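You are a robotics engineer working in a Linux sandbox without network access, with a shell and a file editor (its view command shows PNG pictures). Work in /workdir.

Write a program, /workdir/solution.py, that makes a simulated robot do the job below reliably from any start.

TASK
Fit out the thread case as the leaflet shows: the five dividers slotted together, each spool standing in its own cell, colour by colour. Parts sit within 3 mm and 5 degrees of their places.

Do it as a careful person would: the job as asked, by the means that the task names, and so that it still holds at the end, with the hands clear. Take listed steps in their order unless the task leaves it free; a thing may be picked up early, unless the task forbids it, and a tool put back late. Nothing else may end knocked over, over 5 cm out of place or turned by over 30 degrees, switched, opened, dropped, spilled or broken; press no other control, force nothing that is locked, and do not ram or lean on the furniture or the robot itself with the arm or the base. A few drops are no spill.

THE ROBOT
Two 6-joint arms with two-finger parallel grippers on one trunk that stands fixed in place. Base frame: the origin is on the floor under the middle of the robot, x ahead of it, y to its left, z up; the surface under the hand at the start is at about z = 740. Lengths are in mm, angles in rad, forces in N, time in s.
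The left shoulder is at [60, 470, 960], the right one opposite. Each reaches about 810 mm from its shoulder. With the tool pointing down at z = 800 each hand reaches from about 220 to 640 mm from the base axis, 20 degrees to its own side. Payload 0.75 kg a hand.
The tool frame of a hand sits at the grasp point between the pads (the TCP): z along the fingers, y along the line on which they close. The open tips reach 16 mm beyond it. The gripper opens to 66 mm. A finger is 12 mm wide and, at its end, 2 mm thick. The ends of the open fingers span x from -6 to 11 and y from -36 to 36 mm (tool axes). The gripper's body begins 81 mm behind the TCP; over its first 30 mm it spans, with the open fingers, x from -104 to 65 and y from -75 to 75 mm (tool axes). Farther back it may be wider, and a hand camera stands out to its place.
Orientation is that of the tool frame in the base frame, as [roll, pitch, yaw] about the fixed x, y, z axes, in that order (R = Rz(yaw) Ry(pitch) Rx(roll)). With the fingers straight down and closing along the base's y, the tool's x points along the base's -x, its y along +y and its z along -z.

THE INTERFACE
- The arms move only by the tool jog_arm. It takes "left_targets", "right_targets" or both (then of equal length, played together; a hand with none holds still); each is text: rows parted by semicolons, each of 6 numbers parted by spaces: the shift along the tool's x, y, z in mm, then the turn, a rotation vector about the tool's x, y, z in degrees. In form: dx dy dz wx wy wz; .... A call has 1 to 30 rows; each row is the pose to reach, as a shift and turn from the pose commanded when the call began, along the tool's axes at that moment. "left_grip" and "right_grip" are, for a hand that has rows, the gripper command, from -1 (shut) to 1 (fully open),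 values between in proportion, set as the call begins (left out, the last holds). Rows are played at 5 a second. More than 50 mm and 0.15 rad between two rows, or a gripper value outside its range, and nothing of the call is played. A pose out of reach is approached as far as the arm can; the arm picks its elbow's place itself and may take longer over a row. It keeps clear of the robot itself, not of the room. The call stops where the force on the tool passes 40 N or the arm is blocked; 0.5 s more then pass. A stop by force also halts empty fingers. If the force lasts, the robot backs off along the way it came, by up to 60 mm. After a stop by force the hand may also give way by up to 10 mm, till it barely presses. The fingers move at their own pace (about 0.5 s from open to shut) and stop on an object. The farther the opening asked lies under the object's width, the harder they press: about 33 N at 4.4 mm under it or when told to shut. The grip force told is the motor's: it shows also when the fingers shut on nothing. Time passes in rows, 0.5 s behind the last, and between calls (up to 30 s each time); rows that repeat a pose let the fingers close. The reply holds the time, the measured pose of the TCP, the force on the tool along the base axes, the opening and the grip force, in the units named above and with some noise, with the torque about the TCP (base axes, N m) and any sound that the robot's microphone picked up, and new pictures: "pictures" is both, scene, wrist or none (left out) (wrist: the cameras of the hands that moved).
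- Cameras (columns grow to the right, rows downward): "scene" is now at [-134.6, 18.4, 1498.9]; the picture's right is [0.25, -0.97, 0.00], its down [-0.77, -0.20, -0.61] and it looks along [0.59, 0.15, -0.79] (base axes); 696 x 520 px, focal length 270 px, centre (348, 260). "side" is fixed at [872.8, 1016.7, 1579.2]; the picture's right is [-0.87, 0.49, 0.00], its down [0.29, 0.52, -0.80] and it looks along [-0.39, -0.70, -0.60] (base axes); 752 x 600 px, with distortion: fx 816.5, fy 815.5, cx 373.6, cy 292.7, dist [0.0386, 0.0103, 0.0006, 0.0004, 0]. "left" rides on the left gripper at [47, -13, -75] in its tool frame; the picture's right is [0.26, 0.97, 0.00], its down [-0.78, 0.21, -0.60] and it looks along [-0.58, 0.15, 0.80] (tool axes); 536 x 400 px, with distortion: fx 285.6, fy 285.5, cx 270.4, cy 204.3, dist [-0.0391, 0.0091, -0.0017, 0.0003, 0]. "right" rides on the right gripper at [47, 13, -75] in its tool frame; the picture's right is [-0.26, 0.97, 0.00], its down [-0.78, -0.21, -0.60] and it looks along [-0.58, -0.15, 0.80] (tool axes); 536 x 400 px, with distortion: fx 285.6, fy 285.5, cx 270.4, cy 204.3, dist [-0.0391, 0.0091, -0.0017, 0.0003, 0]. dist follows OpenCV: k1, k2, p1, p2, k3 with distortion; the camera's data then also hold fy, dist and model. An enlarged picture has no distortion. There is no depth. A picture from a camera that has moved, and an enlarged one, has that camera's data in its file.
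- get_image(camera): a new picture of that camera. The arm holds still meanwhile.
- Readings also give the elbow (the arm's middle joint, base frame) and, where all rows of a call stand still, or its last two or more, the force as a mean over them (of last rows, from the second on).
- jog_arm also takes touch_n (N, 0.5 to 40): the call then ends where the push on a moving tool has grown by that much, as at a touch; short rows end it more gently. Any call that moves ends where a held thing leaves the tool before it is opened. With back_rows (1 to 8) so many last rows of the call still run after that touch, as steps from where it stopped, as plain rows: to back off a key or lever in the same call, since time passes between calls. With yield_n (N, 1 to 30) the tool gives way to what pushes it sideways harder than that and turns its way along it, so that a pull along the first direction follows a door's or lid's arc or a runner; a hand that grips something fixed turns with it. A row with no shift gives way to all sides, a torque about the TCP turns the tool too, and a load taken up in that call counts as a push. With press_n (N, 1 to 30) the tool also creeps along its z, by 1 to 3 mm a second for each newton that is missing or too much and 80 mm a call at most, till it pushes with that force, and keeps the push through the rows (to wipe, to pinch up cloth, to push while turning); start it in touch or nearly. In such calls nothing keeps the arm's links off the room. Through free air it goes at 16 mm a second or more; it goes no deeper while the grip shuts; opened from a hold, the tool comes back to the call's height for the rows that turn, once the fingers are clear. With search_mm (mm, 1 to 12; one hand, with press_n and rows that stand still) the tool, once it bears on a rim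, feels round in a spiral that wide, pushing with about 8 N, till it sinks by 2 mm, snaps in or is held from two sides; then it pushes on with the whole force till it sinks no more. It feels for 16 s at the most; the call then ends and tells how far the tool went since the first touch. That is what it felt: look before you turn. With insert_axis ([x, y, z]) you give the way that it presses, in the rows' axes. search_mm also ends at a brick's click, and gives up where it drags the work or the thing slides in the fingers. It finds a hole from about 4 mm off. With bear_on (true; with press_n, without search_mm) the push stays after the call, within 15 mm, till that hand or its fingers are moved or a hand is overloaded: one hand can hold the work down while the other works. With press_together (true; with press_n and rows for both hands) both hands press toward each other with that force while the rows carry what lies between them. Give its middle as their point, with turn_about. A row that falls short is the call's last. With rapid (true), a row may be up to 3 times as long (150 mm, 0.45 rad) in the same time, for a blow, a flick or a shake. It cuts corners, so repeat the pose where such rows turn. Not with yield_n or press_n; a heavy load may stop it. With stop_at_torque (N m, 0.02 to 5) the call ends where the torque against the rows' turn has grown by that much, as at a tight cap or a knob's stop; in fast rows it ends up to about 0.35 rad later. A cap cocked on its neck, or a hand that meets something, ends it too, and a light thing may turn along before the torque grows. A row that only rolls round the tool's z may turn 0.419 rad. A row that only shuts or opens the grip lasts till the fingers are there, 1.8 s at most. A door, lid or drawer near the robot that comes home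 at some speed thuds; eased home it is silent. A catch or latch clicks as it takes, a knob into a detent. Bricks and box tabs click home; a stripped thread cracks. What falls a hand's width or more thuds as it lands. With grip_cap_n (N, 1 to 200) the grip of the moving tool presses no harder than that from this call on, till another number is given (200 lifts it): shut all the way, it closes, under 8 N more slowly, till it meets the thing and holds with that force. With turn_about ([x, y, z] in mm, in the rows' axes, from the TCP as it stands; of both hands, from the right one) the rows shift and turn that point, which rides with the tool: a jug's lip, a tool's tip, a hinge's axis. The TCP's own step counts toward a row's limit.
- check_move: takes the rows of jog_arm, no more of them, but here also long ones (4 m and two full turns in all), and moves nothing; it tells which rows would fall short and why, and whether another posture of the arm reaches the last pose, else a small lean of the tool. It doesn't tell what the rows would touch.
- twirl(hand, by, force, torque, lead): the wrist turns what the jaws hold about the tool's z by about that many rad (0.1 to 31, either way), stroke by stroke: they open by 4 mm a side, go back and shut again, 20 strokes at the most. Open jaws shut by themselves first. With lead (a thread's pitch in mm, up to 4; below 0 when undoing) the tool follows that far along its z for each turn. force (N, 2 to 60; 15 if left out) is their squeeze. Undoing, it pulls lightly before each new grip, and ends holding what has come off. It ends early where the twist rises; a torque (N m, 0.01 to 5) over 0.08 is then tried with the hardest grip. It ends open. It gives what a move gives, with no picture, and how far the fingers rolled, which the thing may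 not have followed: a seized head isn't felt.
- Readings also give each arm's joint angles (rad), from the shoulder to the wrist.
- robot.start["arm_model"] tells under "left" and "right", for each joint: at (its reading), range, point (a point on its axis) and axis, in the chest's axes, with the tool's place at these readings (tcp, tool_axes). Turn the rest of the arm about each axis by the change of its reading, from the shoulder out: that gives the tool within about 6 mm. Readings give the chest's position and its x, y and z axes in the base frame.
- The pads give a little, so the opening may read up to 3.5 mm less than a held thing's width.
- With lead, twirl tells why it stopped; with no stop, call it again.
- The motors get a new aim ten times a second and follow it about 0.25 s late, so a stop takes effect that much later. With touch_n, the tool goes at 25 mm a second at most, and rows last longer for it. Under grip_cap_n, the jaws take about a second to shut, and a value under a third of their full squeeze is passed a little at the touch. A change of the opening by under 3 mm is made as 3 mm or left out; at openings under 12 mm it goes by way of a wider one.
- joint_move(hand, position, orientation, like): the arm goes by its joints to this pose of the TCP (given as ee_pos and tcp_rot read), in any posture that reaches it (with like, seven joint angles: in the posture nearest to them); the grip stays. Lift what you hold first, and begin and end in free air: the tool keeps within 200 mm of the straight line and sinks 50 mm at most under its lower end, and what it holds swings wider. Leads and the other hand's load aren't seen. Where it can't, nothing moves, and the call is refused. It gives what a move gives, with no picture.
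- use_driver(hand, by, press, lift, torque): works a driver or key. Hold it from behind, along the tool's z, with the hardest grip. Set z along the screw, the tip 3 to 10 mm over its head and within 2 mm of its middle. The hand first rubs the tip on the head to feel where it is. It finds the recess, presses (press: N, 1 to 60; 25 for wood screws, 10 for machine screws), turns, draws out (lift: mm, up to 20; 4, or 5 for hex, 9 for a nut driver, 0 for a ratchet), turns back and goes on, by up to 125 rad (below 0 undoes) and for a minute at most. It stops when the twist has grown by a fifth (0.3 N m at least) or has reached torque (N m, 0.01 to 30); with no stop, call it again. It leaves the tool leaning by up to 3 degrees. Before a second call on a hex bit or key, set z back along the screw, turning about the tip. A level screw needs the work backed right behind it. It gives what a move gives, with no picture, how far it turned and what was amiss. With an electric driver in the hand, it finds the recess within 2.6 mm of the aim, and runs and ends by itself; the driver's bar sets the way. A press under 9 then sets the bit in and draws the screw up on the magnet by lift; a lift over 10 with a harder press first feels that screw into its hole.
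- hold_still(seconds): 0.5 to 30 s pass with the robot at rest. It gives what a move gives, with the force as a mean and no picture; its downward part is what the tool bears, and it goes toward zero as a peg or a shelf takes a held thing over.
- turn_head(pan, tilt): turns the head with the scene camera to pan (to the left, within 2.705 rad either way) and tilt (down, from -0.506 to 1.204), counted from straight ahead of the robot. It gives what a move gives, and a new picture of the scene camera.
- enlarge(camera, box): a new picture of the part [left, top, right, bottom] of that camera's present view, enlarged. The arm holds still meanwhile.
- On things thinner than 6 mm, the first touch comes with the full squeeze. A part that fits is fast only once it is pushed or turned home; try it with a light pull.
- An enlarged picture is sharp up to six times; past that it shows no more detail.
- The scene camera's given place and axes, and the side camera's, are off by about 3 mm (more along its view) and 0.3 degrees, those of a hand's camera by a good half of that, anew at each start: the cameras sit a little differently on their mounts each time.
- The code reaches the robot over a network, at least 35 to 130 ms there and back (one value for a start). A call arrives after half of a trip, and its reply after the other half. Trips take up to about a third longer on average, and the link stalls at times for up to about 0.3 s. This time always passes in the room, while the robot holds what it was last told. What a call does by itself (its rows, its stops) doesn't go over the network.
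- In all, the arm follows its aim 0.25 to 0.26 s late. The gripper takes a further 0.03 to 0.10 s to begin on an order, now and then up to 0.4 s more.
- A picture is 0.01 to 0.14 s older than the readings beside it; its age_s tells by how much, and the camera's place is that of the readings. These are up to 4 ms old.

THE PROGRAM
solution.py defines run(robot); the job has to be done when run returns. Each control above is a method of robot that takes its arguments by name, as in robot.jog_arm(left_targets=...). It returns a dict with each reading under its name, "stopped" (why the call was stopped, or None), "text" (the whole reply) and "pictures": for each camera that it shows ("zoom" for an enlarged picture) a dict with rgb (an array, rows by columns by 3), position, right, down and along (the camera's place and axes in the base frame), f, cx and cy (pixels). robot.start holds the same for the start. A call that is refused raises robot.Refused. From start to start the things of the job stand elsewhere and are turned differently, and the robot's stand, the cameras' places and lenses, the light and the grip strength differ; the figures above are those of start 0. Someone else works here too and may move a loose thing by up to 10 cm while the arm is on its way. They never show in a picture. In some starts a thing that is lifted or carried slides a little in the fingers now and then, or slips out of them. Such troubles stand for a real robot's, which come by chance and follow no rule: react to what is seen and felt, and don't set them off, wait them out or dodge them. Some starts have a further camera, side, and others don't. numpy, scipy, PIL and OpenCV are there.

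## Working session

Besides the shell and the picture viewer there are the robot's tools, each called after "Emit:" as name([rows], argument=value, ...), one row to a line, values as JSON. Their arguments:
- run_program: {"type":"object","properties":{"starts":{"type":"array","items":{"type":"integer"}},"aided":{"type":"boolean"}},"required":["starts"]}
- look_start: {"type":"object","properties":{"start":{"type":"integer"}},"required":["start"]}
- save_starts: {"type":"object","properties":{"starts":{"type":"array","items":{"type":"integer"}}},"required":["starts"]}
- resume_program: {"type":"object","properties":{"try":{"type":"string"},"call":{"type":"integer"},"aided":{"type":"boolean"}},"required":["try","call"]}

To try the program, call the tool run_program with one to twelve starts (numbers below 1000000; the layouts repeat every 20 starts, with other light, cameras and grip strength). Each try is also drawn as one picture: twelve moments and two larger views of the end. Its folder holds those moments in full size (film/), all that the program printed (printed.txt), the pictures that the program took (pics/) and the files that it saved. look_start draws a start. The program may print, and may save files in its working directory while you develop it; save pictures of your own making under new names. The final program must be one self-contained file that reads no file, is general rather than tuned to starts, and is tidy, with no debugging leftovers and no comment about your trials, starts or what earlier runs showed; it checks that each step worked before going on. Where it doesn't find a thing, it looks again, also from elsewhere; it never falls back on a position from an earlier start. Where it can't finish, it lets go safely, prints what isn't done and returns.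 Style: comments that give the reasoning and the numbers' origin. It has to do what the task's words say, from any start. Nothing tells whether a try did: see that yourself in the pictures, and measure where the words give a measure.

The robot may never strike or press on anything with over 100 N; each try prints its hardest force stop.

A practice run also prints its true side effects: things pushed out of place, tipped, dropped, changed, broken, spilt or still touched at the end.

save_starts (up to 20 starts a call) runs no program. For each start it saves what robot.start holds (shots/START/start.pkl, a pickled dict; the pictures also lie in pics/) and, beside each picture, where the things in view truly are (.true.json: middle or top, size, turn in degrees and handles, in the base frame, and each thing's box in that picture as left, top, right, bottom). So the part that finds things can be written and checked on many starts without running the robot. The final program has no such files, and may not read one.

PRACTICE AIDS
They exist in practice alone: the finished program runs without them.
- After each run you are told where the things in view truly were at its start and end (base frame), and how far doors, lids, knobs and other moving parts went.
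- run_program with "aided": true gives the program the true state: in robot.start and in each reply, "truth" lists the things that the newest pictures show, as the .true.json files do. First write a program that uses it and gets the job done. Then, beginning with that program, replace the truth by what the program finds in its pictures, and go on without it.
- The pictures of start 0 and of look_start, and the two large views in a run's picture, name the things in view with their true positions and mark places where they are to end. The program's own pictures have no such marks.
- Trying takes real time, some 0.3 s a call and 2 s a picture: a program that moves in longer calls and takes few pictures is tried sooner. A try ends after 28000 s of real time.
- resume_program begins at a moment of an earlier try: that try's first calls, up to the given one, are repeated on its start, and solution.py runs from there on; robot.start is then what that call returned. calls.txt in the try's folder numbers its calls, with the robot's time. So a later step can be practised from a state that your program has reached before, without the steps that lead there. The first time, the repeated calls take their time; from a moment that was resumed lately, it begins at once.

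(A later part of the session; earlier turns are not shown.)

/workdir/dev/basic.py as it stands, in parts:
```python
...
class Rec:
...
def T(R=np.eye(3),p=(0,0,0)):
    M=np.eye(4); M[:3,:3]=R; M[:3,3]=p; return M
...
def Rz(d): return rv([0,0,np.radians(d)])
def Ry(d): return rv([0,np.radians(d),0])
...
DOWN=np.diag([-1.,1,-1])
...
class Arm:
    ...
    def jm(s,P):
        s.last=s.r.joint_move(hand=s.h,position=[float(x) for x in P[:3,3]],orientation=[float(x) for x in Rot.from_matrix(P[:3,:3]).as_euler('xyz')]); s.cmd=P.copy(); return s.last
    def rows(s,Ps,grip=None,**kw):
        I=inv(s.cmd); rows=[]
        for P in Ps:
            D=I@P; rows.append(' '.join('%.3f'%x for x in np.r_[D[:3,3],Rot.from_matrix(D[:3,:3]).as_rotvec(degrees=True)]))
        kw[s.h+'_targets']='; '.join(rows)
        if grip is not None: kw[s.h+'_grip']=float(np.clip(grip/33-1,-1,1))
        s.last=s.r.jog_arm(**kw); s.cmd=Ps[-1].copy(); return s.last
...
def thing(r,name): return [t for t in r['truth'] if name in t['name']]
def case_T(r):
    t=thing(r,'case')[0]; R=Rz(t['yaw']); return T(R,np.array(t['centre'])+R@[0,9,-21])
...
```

View /workdir/v/p.png

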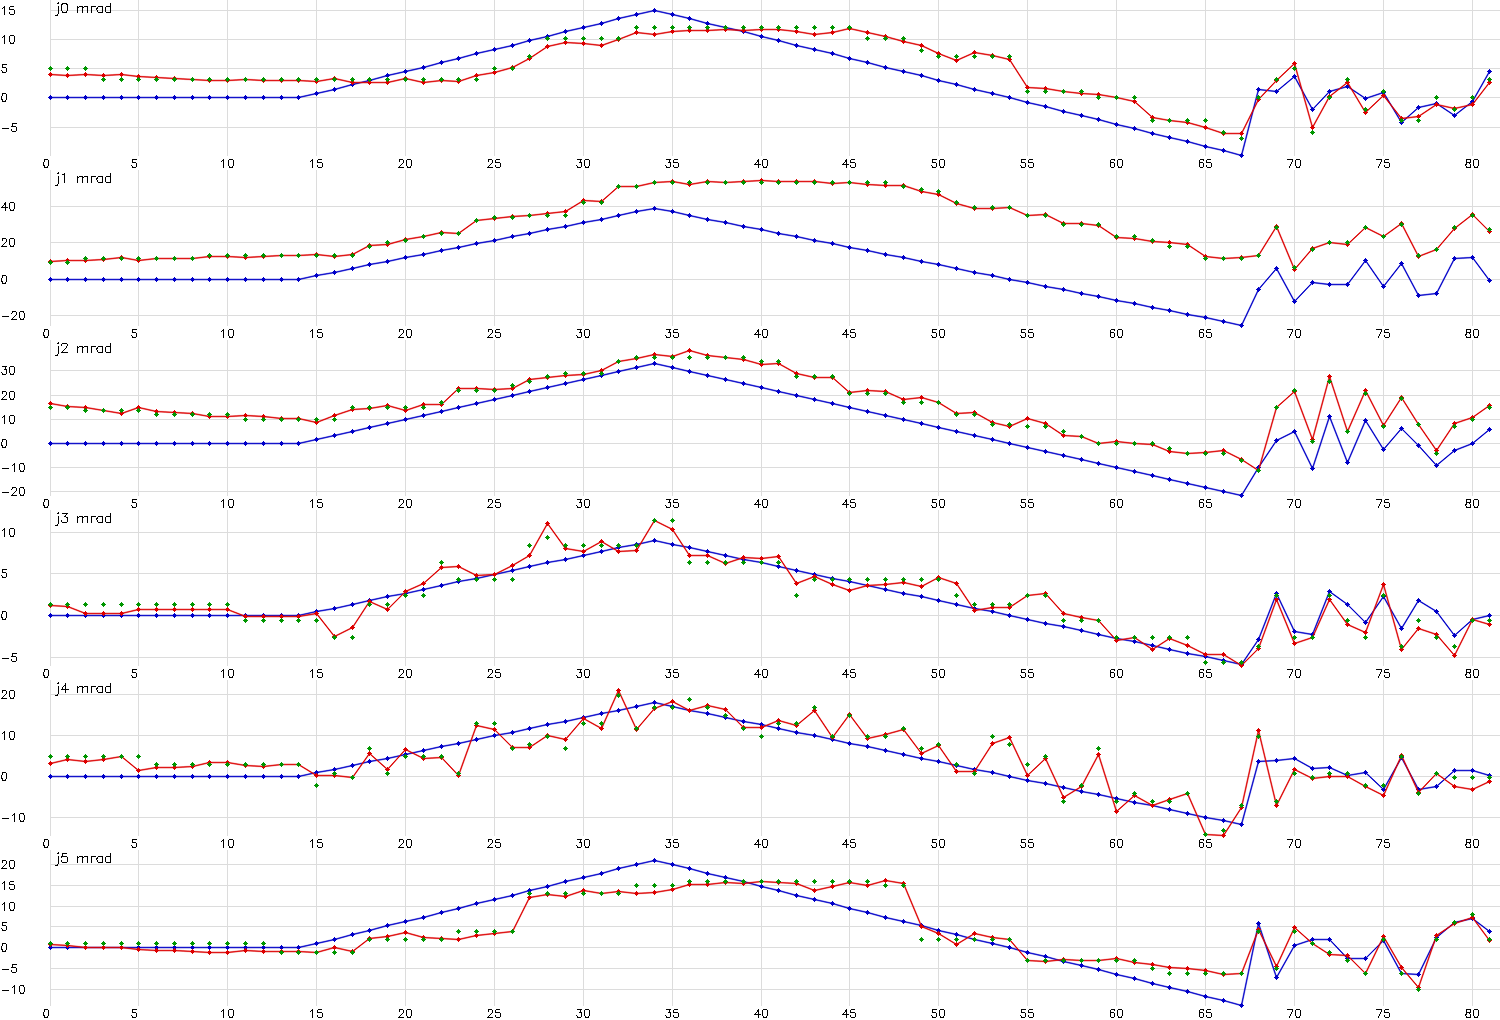

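```bash
cd /workdir
cat > solution.py <<'E'
import sys; sys.path.insert(0,'/workdir/dev')
from basic import *
def proj(p,X):
    d=np.atleast_2d(np.asarray(X,float))-p['position']; z=d@p['along']
    return np.c_[p['cx']+p['f']*(d@p['right'])/z,p['cy']+p['f']*(d@p['down'])/z]
def run(robot):
    r=Rec(robot); A={h:Arm(r,h) for h in ('left','right')}
    C=case_T(r.start); c=C[:3,3]
    div=np.mean([t['centre'] for t in thing(r.start,'divider')],0); S=[t['centre'] for t in thing(r.start,'spool')]; sp=np.array(S[3])
    park={'left':T(DOWN,[200,640,1050]),'right':T(DOWN,[150,-700,1050])}
    for h in A: A[h].jm(park[h])
    p=r.turn_head(pan=0,tilt=0.9)['pictures']['scene']
    def zoom(X,w):
        u=proj(p,X)[0]; k=w*p['f']/np.linalg.norm(np.array(X)-p['position'])
        r.enlarge(camera='scene',box=[int(u[0]-k),int(u[1]-k*.75),int(u[0]+k),int(u[1]+k*.75)])
    zoom(c+[0,0,20],200); zoom(div,220)
    u=proj(p,[[x,y,z] for x in (220,800) for y in (-600,-30) for z in (740,810)]); r.enlarge(camera='scene',box=[int(v) for v in np.r_[u.min(0),u.max(0)]])
    zoom([740,-30,850],380)
    for h,sg,V in (('left',1,[(c,-40,-10,300),(div,0,10,280)]),('right',-1,[(c,40,-10,300),(sp+[100,0,0],10,0,330),(sp+[0,0,0],10,10,210),([260,sp[1],770],170,5,300)])):
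        a=A[h]
        for k,(tgt,yaw,tilt,d) in enumerate(V):
            for extra in range(0,50,5):
                R=Rz(yaw)@DOWN@Ry(tilt-extra); cam=tgt-R@np.array([-.33,0,.94])*d; P=T(R,cam-R@[47,0,-75])
                if np.linalg.norm(P[:3,3]-200*R[:,2]-[60,470*sg,960])<590: break
            try:
                a.jm(P); a.rows([P],pictures='wrist')
                if h=='right' and k==2: r.enlarge(camera=h,box=[180,0,360,135]); r.enlarge(camera=h,box=[180,130,360,265])
            except robot.Refused as e: print(h,k,e)
        if h=='left': a.jm(park[h])
E
```

```text
(no output)
```

Emit:
run_program(starts=[20,21,22,23,24,25,26,27,28,29], aided=true)

```text
start 20: the program ran to its end; ended at 27 s after 22 calls; force stops 0; side effects: none; picture: runs/006_start20/film.png
truly, at the start (base frame, mm): thread case middle [420.0, 64.0, 761.0], turned 37.0 degrees; long divider middle [400.0, 438.0, 763.0], turned 13.0 degrees; long divider middle [432.0, 297.0, 763.0], turned 13.0 degrees; short divider middle [408.0, 403.0, 763.0], turned 13.0 degrees; short divider middle [416.0, 368.0, 763.0], turned 13.0 degrees; short divider middle [424.0, 332.0, 763.0], turned 13.0 degrees; cotton spool middle [434.0, -250.0, 778.0], turned -90.0 degrees; cotton spool middle [277.0, -333.0, 778.0], turned 31.0 degrees; cotton spool middle [532.0, -163.0, 778.0], turned -9.0 degrees; cotton spool middle [366.0, -250.0, 778.0], turned -90.0 degrees; cotton spool middle [502.0, -318.0, 778.0], turned -90.0 degrees; cotton spool middle [213.0, -159.0, 757.0], turned 89.0 degrees; cotton spool middle [366.0, -318.0, 778.0], turned -90.0 degrees; cotton spool middle [502.0, -250.0, 778.0], turned -90.0 degrees; cotton spool middle [366.0, -182.0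, 778.0], turned -90.0 degrees; cotton spool middle [434.0, -182.0, 778.0], turned -90.0 degrees
truly, at the end (base frame, mm): thread case middle [420.0, 64.0, 761.0], turned 37.0 degrees; long divider middle [400.0, 438.0, 763.0], turned 13.0 degrees; long divider middle [432.0, 297.0, 763.0], turned 13.0 degrees; short divider middle [408.0, 403.0, 763.0], turned 13.0 degrees; short divider middle [416.0, 368.0, 763.0], turned 13.0 degrees; short divider middle [424.0, 332.0, 763.0], turned 13.0 degrees; cotton spool middle [434.0, -250.0, 778.0], turned -90.0 degrees; cotton spool middle [277.0, -333.0, 778.0], turned 31.0 degrees; cotton spool middle [532.0, -163.0, 778.0], turned -9.0 degrees; cotton spool middle [366.0, -250.0, 778.0], turned -90.0 degrees; cotton spool middle [502.0, -318.0, 778.0], turned -90.0 degrees; cotton spool middle [213.0, -159.0, 757.0], turned 89.0 degrees; cotton spool middle [366.0, -318.0, 778.0], turned -90.0 degrees; cotton spool middle [502.0, -250.0, 778.0], turned -90.0 degrees; cotton spool middle [366.0, -182.0, 778.0], turned -90.0 degrees; cotton spool middle [434.0, -182.0, 778.0], turned -90.0 degrees

start 21: the program ran to its end; ended at 26 s after 22 calls; force stops 0; side effects: none; picture: runs/006_start21/film.png
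truly, at the start (base frame, mm): thread case middle [373.0, 58.0, 761.0], turned -18.0 degrees; long divider middle [466.0, 481.0, 763.0], turned -22.0 degrees; long divider middle [412.0, 348.0, 763.0], turned -22.0 degrees; short divider middle [453.0, 448.0, 763.0], turned -22.0 degrees; short divider middle [439.0, 415.0, 763.0], turned -22.0 degrees; short divider middle [426.0, 381.0, 763.0], turned -22.0 degrees; cotton spool middle [434.0, -200.0, 778.0], turned -90.0 degrees; cotton spool middle [298.0, -268.0, 778.0], turned -90.0 degrees; cotton spool middle [536.0, -136.0, 778.0], turned -115.0 degrees; cotton spool middle [366.0, -200.0, 778.0], turned -90.0 degrees; cotton spool middle [592.0, -270.0, 770.0], turned -63.0 degrees; cotton spool middle [298.0, -132.0, 778.0], turned -90.0 degrees; cotton spool middle [366.0, -268.0, 778.0], turned -90.0 degrees; cotton spool middle [502.0, -200.0, 778.0], turned -90.0 degrees; cotton spool middle [366.0, -132.0, 778.0], turned -90.0 degrees; cotton spool middle [434.0, -132.0, 778.0], turned -90.0 degrees
truly, at the end (base frame, mm): thread case middle [373.0, 58.0, 761.0], turned -18.0 degrees; long divider middle [466.0, 481.0, 763.0], turned -22.0 degrees; long divider middle [412.0, 348.0, 763.0], turned -22.0 degrees; short divider middle [453.0, 448.0, 763.0], turned -22.0 degrees; short divider middle [439.0, 415.0, 763.0], turned -22.0 degrees; short divider middle [426.0, 381.0, 763.0], turned -22.0 degrees; cotton spool middle [434.0, -200.0, 778.0], turned -90.0 degrees; cotton spool middle [298.0, -268.0, 778.0], turned -90.0 degrees; cotton spool middle [536.0, -136.0, 778.0], turned -115.0 degrees; cotton spool middle [366.0, -200.0, 778.0], turned -90.0 degrees; cotton spool middle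 [592.0, -270.0, 770.0], turned -63.0 degrees; cotton spool middle [298.0, -132.0, 778.0], turned -90.0 degrees; cotton spool middle [366.0, -268.0, 778.0], turned -90.0 degrees; cotton spool middle [502.0, -200.0, 778.0], turned -90.0 degrees; cotton spool middle [366.0, -132.0, 778.0], turned -90.0 degrees; cotton spool middle [434.0, -132.0, 778.0], turned -90.0 degrees

start 22: the program ran to its end; ended at 26 s after 22 calls; force stops 0; side effects: none; picture: runs/006_start22/film.png
truly, at the start (base frame, mm): thread case middle [427.0, 96.0, 761.0], turned 177.0 degrees; long divider middle [430.0, 446.0, 763.0], turned 32.0 degrees; long divider middle [506.0, 324.0, 763.0], turned 32.0 degrees; short divider middle [449.0, 416.0, 763.0], turned 32.0 degrees; short divider middle [468.0, 385.0, 763.0], turned 32.0 degrees; short divider middle [487.0, 355.0, 763.0], turned 32.0 degrees; cotton spool middle [481.0, -201.0, 778.0], turned -87.0 degrees; cotton spool middle [349.0, -276.0, 778.0], turned -87.0 degrees; cotton spool middle [575.0, -97.0, 778.0], turned 140.0 degrees; cotton spool middle [413.0, -205.0, 778.0], turned -87.0 degrees; cotton spool middle [553.0, -265.0, 778.0], turned -87.0 degrees; cotton spool middle [347.0, -113.0, 778.0], turned 39.0 degrees; cotton spool middle [417.0, -273.0, 778.0], turned -87.0 degrees; cotton spool middle [549.0, -198.0, 778.0], turned -87.0 degrees; cotton spool middle [410.0, -137.0, 778.0], turned -87.0 degrees; cotton spool middle [478.0, -133.0, 778.0], turned -87.0 degrees
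truly, at the end (base frame, mm): thread case middle [427.0, 96.0, 761.0], turned 177.0 degrees; long divider middle [430.0, 446.0, 763.0], turned 32.0 degrees; long divider middle [506.0, 324.0, 763.0], turned 32.0 degrees; short divider middle [449.0, 416.0, 763.0], turned 32.0 degrees; short divider middle [468.0, 385.0, 763.0], turned 32.0 degrees; short divider middle [487.0, 355.0, 763.0], turned 32.0 degrees; cotton spool middle [481.0, -201.0, 778.0], turned -87.0 degrees; cotton spool middle [349.0, -276.0, 778.0], turned -87.0 degrees; cotton spool middle [575.0, -97.0, 778.0], turned 140.0 degrees; cotton spool middle [413.0, -205.0, 778.0], turned -87.0 degrees; cotton spool middle [553.0, -265.0, 778.0], turned -87.0 degrees; cotton spool middle [347.0, -113.0, 778.0], turned 39.0 degrees; cotton spool middle [417.0, -273.0, 778.0], turned -87.0 degrees; cotton spool middle [549.0, -198.0, 778.0], turned -87.0 degrees; cotton spool middle [410.0, -137.0, 778.0], turned -87.0 degrees; cotton spool middle [478.0, -133.0, 778.0], turned -87.0 degrees

start 23: the program ran to its end; ended at 27 s after 22 calls; force stops 0; side effects: none; picture: runs/006_start23/film.png
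truly, at the start (base frame, mm): thread case middle [492.0, 55.0, 761.0], turned 59.0 degrees; long divider middle [382.0, 391.0, 763.0], turned 0.0 degrees; long divider middle [381.0, 247.0, 763.0], turned 0.0 degrees; short divider middle [382.0, 355.0, 763.0], turned 0.0 degrees; short divider middle [382.0, 319.0, 763.0], turned 0.0 degrees; short divider middle [381.0, 283.0, 763.0], turned 0.0 degrees; cotton spool middle [484.0, -250.0, 778.0], turned -90.0 degrees; cotton spool middle [347.0, -340.0, 778.0], turned 23.0 degrees; cotton spool middle [577.0, -181.0, 778.0], turned -65.0 degrees; cotton spool middle [416.0, -250.0, 778.0], turned -90.0 degrees; cotton spool middle [552.0, -318.0, 778.0], turned -90.0 degrees; cotton spool middle [348.0, -94.0, 757.0], turned 7.0 degrees; cotton spool middle [416.0, -318.0, 778.0], turned -90.0 degrees; cotton spool middle [552.0, -250.0, 778.0], turned -90.0 degrees; cotton spool middle [416.0, -182.0, 778.0], turned -90.0 degrees; cotton spool middle [490.0, -148.0, 778.0], turned -63.0 degrees
truly, at the end (base frame, mm): thread case middle [492.0, 55.0, 761.0], turned 59.0 degrees; long divider middle [382.0, 391.0, 763.0], turned 0.0 degrees; long divider middle [381.0, 247.0, 763.0], turned 0.0 degrees; short divider middle [382.0, 355.0, 763.0], turned 0.0 degrees; short divider middle [382.0, 319.0, 763.0], turned 0.0 degrees; short divider middle [381.0, 283.0, 763.0], turned 0.0 degrees; cotton spool middle [484.0, -250.0, 778.0], turned -90.0 degrees; cotton spool middle [347.0, -340.0, 778.0], turned 23.0 degrees; cotton spool middle [577.0, -181.0, 778.0], turned -65.0 degrees; cotton spool middle [416.0, -250.0, 778.0], turned -90.0 degrees; cotton spool middle [552.0, -318.0, 778.0], turned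 -90.0 degrees; cotton spool middle [348.0, -94.0, 757.0], turned 7.0 degrees; cotton spool middle [416.0, -318.0, 778.0], turned -90.0 degrees; cotton spool middle [552.0, -250.0, 778.0], turned -90.0 degrees; cotton spool middle [416.0, -182.0, 778.0], turned -90.0 degrees; cotton spool middle [490.0, -148.0, 778.0], turned -63.0 degrees

start 24: the program ran to its end; ended at 27 s after 22 calls; force stops 0; side effects: none; picture: runs/006_start24/film.png
truly, at the start (base frame, mm): thread case middle [554.0, -24.0, 761.0], turned -100.0 degrees; long divider middle [507.0, 339.0, 763.0], turned -16.0 degrees; long divider middle [468.0, 201.0, 763.0], turned -16.0 degrees; short divider middle [498.0, 305.0, 763.0], turned -16.0 degrees; short divider middle [488.0, 270.0, 763.0], turned -16.0 degrees; short divider middle [478.0, 235.0, 763.0], turned -16.0 degrees; cotton spool middle [534.0, -350.0, 778.0], turned -90.0 degrees; cotton spool middle [398.0, -418.0, 778.0], turned -90.0 degrees; cotton spool middle [601.0, -254.0, 778.0], turned -7.0 degrees; cotton spool middle [466.0, -350.0, 778.0], turned -90.0 degrees; cotton spool middle [620.0, -416.0, 778.0], turned -90.0 degrees; cotton spool middle [389.0, -256.0, 778.0], turned 30.0 degrees; cotton spool middle [466.0, -418.0, 778.0], turned -90.0 degrees; cotton spool middle [602.0, -350.0, 778.0], turned -90.0 degrees; cotton spool middle [467.0, -282.0, 778.0], turned -90.0 degrees; cotton spool middle [535.0, -282.0, 778.0], turned -90.0 degrees
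truly, at the end (base frame, mm): thread case middle [554.0, -24.0, 761.0], turned -100.0 degrees; long divider middle [507.0, 339.0, 763.0], turned -16.0 degrees; long divider middle [468.0, 201.0, 763.0], turned -16.0 degrees; short divider middle [498.0, 305.0, 763.0], turned -16.0 degrees; short divider middle [488.0, 270.0, 763.0], turned -16.0 degrees; short divider middle [478.0, 235.0, 763.0], turned -16.0 degrees; cotton spool middle [534.0, -350.0, 778.0], turned -90.0 degrees; cotton spool middle [398.0, -418.0, 778.0], turned -90.0 degrees; cotton spool middle [601.0, -254.0, 778.0], turned -7.0 degrees; cotton spool middle [466.0, -350.0, 778.0], turned -90.0 degrees; cotton spool middle [620.0, -416.0, 778.0], turned -90.0 degrees; cotton spool middle [389.0, -256.0, 778.0], turned 30.0 degrees; cotton spool middle [466.0, -418.0, 778.0], turned -90.0 degrees; cotton spool middle [602.0, -350.0, 778.0], turned -90.0 degrees; cotton spool middle [467.0, -282.0, 778.0], turned -90.0 degrees; cotton spool middle [535.0, -282.0, 778.0], turned -90.0 degrees

start 25: the program ran to its end; ended at 28 s after 22 calls; force stops 0; side effects: none; picture: runs/006_start25/film.png
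truly, at the start (base frame, mm): thread case middle [414.0, 61.0, 761.0], turned 103.0 degrees; long divider middle [439.0, 429.0, 763.0], turned -21.0 degrees; long divider middle [387.0, 295.0, 763.0], turned -21.0 degrees; short divider middle [426.0, 395.0, 763.0], turned -21.0 degrees; short divider middle [413.0, 362.0, 763.0], turned -21.0 degrees; short divider middle [400.0, 328.0, 763.0], turned -21.0 degrees; cotton spool middle [434.0, -250.0, 778.0], turned -90.0 degrees; cotton spool middle [281.0, -345.0, 778.0], turned 102.0 degrees; cotton spool middle [499.0, -149.0, 778.0], turned 167.0 degrees; cotton spool middle [366.0, -250.0, 778.0], turned -90.0 degrees; cotton spool middle [677.0, -249.0, 770.0], turned -46.0 degrees; cotton spool middle [289.0, -171.0, 778.0], turned 125.0 degrees; cotton spool middle [366.0, -318.0, 778.0], turned -90.0 degrees; cotton spool middle [536.0, -244.0, 778.0], turned -85.0 degrees; cotton spool middle [366.0, -182.0, 778.0], turned -90.0 degrees; cotton spool middle [434.0, -182.0, 778.0], turned -90.0 degrees
truly, at the end (base frame, mm): thread case middle [414.0, 61.0, 761.0], turned 103.0 degrees; long divider middle [439.0, 429.0, 763.0], turned -21.0 degrees; long divider middle [387.0, 295.0, 763.0], turned -21.0 degrees; short divider middle [426.0, 395.0, 763.0], turned -21.0 degrees; short divider middle [413.0, 362.0, 763.0], turned -21.0 degrees; short divider middle [400.0, 328.0, 763.0], turned -21.0 degrees; cotton spool middle [434.0, -250.0, 778.0], turned -90.0 degrees; cotton spool middle [281.0, -345.0, 778.0], turned 102.0 degrees; cotton spool middle [499.0, -149.0, 778.0], turned 167.0 degrees; cotton spool middle [366.0, -250.0, 778.0], turned -90.0 degrees; cotton spool middle [677.0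, -249.0, 770.0], turned -46.0 degrees; cotton spool middle [289.0, -171.0, 778.0], turned 125.0 degrees; cotton spool middle [366.0, -318.0, 778.0], turned -90.0 degrees; cotton spool middle [536.0, -244.0, 778.0], turned -85.0 degrees; cotton spool middle [366.0, -182.0, 778.0], turned -90.0 degrees; cotton spool middle [434.0, -182.0, 778.0], turned -90.0 degrees

start 26: the program ran to its end; ended at 29 s after 22 calls; force stops 0; side effects: none; picture: runs/006_start26/film.png
truly, at the start (base frame, mm): thread case middle [365.0, 48.0, 761.0], turned 31.0 degrees; long divider middle [385.0, 423.0, 763.0], turned 10.0 degrees; long divider middle [410.0, 281.0, 763.0], turned 10.0 degrees; short divider middle [391.0, 388.0, 763.0], turned 10.0 degrees; short divider middle [397.0, 352.0, 763.0], turned 10.0 degrees; short divider middle [403.0, 317.0, 763.0], turned 10.0 degrees; cotton spool middle [382.0, -250.0, 778.0], turned -81.0 degrees; cotton spool middle [258.0, -337.0, 778.0], turned -81.0 degrees; cotton spool middle [475.0, -161.0, 778.0], turned -177.0 degrees; cotton spool middle [315.0, -260.0, 778.0], turned -81.0 degrees; cotton spool middle [460.0, -307.0, 778.0], turned -81.0 degrees; cotton spool middle [238.0, -203.0, 778.0], turned -81.0 degrees; cotton spool middle [325.0, -327.0, 778.0], turned -81.0 degrees; cotton spool middle [453.0, -229.0, 778.0], turned -149.0 degrees; cotton spool middle [305.0, -193.0, 778.0], turned -81.0 degrees; cotton spool middle [372.0, -182.0, 778.0], turned -81.0 degrees
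truly, at the end (base frame, mm): thread case middle [365.0, 48.0, 761.0], turned 31.0 degrees; long divider middle [385.0, 423.0, 763.0], turned 10.0 degrees; long divider middle [410.0, 281.0, 763.0], turned 10.0 degrees; short divider middle [391.0, 388.0, 763.0], turned 10.0 degrees; short divider middle [397.0, 352.0, 763.0], turned 10.0 degrees; short divider middle [403.0, 317.0, 763.0], turned 10.0 degrees; cotton spool middle [382.0, -250.0, 778.0], turned -81.0 degrees; cotton spool middle [258.0, -337.0, 778.0], turned -81.0 degrees; cotton spool middle [475.0, -161.0, 778.0], turned -177.0 degrees; cotton spool middle [315.0, -260.0, 778.0], turned -81.0 degrees; cotton spool middle [460.0, -307.0, 778.0], turned -81.0 degrees; cotton spool middle [238.0, -203.0, 778.0], turned -81.0 degrees; cotton spool middle [325.0, -327.0, 778.0], turned -81.0 degrees; cotton spool middle [453.0, -229.0, 778.0], turned -149.0 degrees; cotton spool middle [305.0, -193.0, 778.0], turned -81.0 degrees; cotton spool middle [372.0, -182.0, 778.0], turned -81.0 degrees

start 27: the program ran to its end; ended at 27 s after 22 calls; force stops 0; side effects: none; picture: runs/006_start27/film.png
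truly, at the start (base frame, mm): thread case middle [415.0, -128.0, 761.0], turned -99.0 degrees; long divider middle [365.0, 273.0, 763.0], turned 25.0 degrees; long divider middle [426.0, 142.0, 763.0], turned 25.0 degrees; short divider middle [380.0, 240.0, 763.0], turned 25.0 degrees; short divider middle [395.0, 208.0, 763.0], turned 25.0 degrees; short divider middle [411.0, 175.0, 763.0], turned 25.0 degrees; cotton spool middle [430.0, -405.0, 778.0], turned -91.0 degrees; cotton spool middle [206.0, -491.0, 757.0], turned 87.0 degrees; cotton spool middle [500.0, -339.0, 778.0], turned -91.0 degrees; cotton spool middle [362.0, -404.0, 778.0], turned -91.0 degrees; cotton spool middle [497.0, -475.0, 778.0], turned -91.0 degrees; cotton spool middle [263.0, -330.0, 778.0], turned 74.0 degrees; cotton spool middle [361.0, -472.0, 778.0], turned -91.0 degrees; cotton spool middle [498.0, -407.0, 778.0], turned -91.0 degrees; cotton spool middle [364.0, -336.0, 778.0], turned -91.0 degrees; cotton spool middle [436.0, -305.0, 778.0], turned 2.0 degrees
truly, at the end (base frame, mm): thread case middle [415.0, -128.0, 761.0], turned -99.0 degrees; long divider middle [365.0, 273.0, 763.0], turned 25.0 degrees; long divider middle [426.0, 142.0, 763.0], turned 25.0 degrees; short divider middle [380.0, 240.0, 763.0], turned 25.0 degrees; short divider middle [395.0, 208.0, 763.0], turned 25.0 degrees; short divider middle [411.0, 175.0, 763.0], turned 25.0 degrees; cotton spool middle [430.0, -405.0, 778.0], turned -91.0 degrees; cotton spool middle [206.0, -491.0, 757.0], turned 87.0 degrees; cotton spool middle [500.0, -339.0, 778.0], turned -91.0 degrees; cotton spool middle [362.0, -404.0, 778.0], turned -91.0 degrees; cotton spool middle [497.0, -475.0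, 778.0], turned -91.0 degrees; cotton spool middle [263.0, -330.0, 778.0], turned 74.0 degrees; cotton spool middle [361.0, -472.0, 778.0], turned -91.0 degrees; cotton spool middle [498.0, -407.0, 778.0], turned -91.0 degrees; cotton spool middle [364.0, -336.0, 778.0], turned -91.0 degrees; cotton spool middle [436.0, -305.0, 778.0], turned 2.0 degrees

start 28: the program ran to its end; ended at 28 s after 22 calls; force stops 0; side effects: none; picture: runs/006_start28/film.png
truly, at the start (base frame, mm): thread case middle [487.0, -47.0, 761.0], turned 60.0 degrees; long divider middle [425.0, 305.0, 763.0], turned 5.0 degrees; long divider middle [437.0, 161.0, 763.0], turned 5.0 degrees; short divider middle [428.0, 269.0, 763.0], turned 5.0 degrees; short divider middle [431.0, 233.0, 763.0], turned 5.0 degrees; short divider middle [434.0, 197.0, 763.0], turned 5.0 degrees; cotton spool middle [484.0, -350.0, 778.0], turned -90.0 degrees; cotton spool middle [333.0, -503.0, 757.0], turned 4.0 degrees; cotton spool middle [542.0, -249.0, 778.0], turned -17.0 degrees; cotton spool middle [416.0, -350.0, 778.0], turned -90.0 degrees; cotton spool middle [691.0, -417.0, 770.0], turned 26.0 degrees; cotton spool middle [354.0, -275.0, 778.0], turned -128.0 degrees; cotton spool middle [411.0, -449.0, 778.0], turned 117.0 degrees; cotton spool middle [571.0, -357.0, 778.0], turned 151.0 degrees; cotton spool middle [416.0, -282.0, 778.0], turned -90.0 degrees; cotton spool middle [484.0, -282.0, 778.0], turned -90.0 degrees
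truly, at the end (base frame, mm): thread case middle [487.0, -47.0, 761.0], turned 60.0 degrees; long divider middle [425.0, 305.0, 763.0], turned 5.0 degrees; long divider middle [437.0, 161.0, 763.0], turned 5.0 degrees; short divider middle [428.0, 269.0, 763.0], turned 5.0 degrees; short divider middle [431.0, 233.0, 763.0], turned 5.0 degrees; short divider middle [434.0, 197.0, 763.0], turned 5.0 degrees; cotton spool middle [484.0, -350.0, 778.0], turned -90.0 degrees; cotton spool middle [333.0, -503.0, 757.0], turned 4.0 degrees; cotton spool middle [542.0, -249.0, 778.0], turned -17.0 degrees; cotton spool middle [416.0, -350.0, 778.0], turned -90.0 degrees; cotton spool middle [691.0, -417.0, 770.0], turned 26.0 degrees; cotton spool middle [354.0, -275.0, 778.0], turned -128.0 degrees; cotton spool middle [411.0, -449.0, 778.0], turned 117.0 degrees; cotton spool middle [571.0, -357.0, 778.0], turned 151.0 degrees; cotton spool middle [416.0, -282.0, 778.0], turned -90.0 degrees; cotton spool middle [484.0, -282.0, 778.0], turned -90.0 degrees

start 29: the program ran to its end; ended at 28 s after 22 calls; force stops 0; side effects: none; picture: runs/006_start29/film.png
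truly, at the start (base frame, mm): thread case middle [441.0, -28.0, 761.0], turned -15.0 degrees; long divider middle [457.0, 314.0, 763.0], turned -19.0 degrees; long divider middle [411.0, 178.0, 763.0], turned -19.0 degrees; short divider middle [446.0, 280.0, 763.0], turned -19.0 degrees; short divider middle [434.0, 246.0, 763.0], turned -19.0 degrees; short divider middle [422.0, 212.0, 763.0], turned -19.0 degrees; cotton spool middle [434.0, -350.0, 778.0], turned -90.0 degrees; cotton spool middle [291.0, -448.0, 778.0], turned -157.0 degrees; cotton spool middle [589.0, -293.0, 757.0], turned -94.0 degrees; cotton spool middle [366.0, -350.0, 778.0], turned -90.0 degrees; cotton spool middle [502.0, -418.0, 778.0], turned -90.0 degrees; cotton spool middle [270.0, -255.0, 778.0], turned 92.0 degrees; cotton spool middle [366.0, -418.0, 778.0], turned -90.0 degrees; cotton spool middle [502.0, -350.0, 778.0], turned -90.0 degrees; cotton spool middle [366.0, -282.0, 778.0], turned -90.0 degrees; cotton spool middle [434.0, -282.0, 778.0], turned -90.0 degrees
truly, at the end (base frame, mm): thread case middle [441.0, -28.0, 761.0], turned -15.0 degrees; long divider middle [457.0, 314.0, 763.0], turned -19.0 degrees; long divider middle [411.0, 178.0, 763.0], turned -19.0 degrees; short divider middle [446.0, 280.0, 763.0], turned -19.0 degrees; short divider middle [434.0, 246.0, 763.0], turned -19.0 degrees; short divider middle [422.0, 212.0, 763.0], turned -19.0 degrees; cotton spool middle [434.0, -350.0, 778.0], turned -90.0 degrees; cotton spool middle [291.0, -448.0, 778.0], turned -157.0 degrees; cotton spool middle [589.0, -293.0, 757.0], turned -94.0 degrees; cotton spool middle [366.0, -350.0, 778.0], turned -90.0 degrees; cotton spool middle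 [502.0, -418.0, 778.0], turned -90.0 degrees; cotton spool middle [270.0, -255.0, 778.0], turned 92.0 degrees; cotton spool middle [366.0, -418.0, 778.0], turned -90.0 degrees; cotton spool middle [502.0, -350.0, 778.0], turned -90.0 degrees; cotton spool middle [366.0, -282.0, 778.0], turned -90.0 degrees; cotton spool middle [434.0, -282.0, 778.0], turned -90.0 degrees
```

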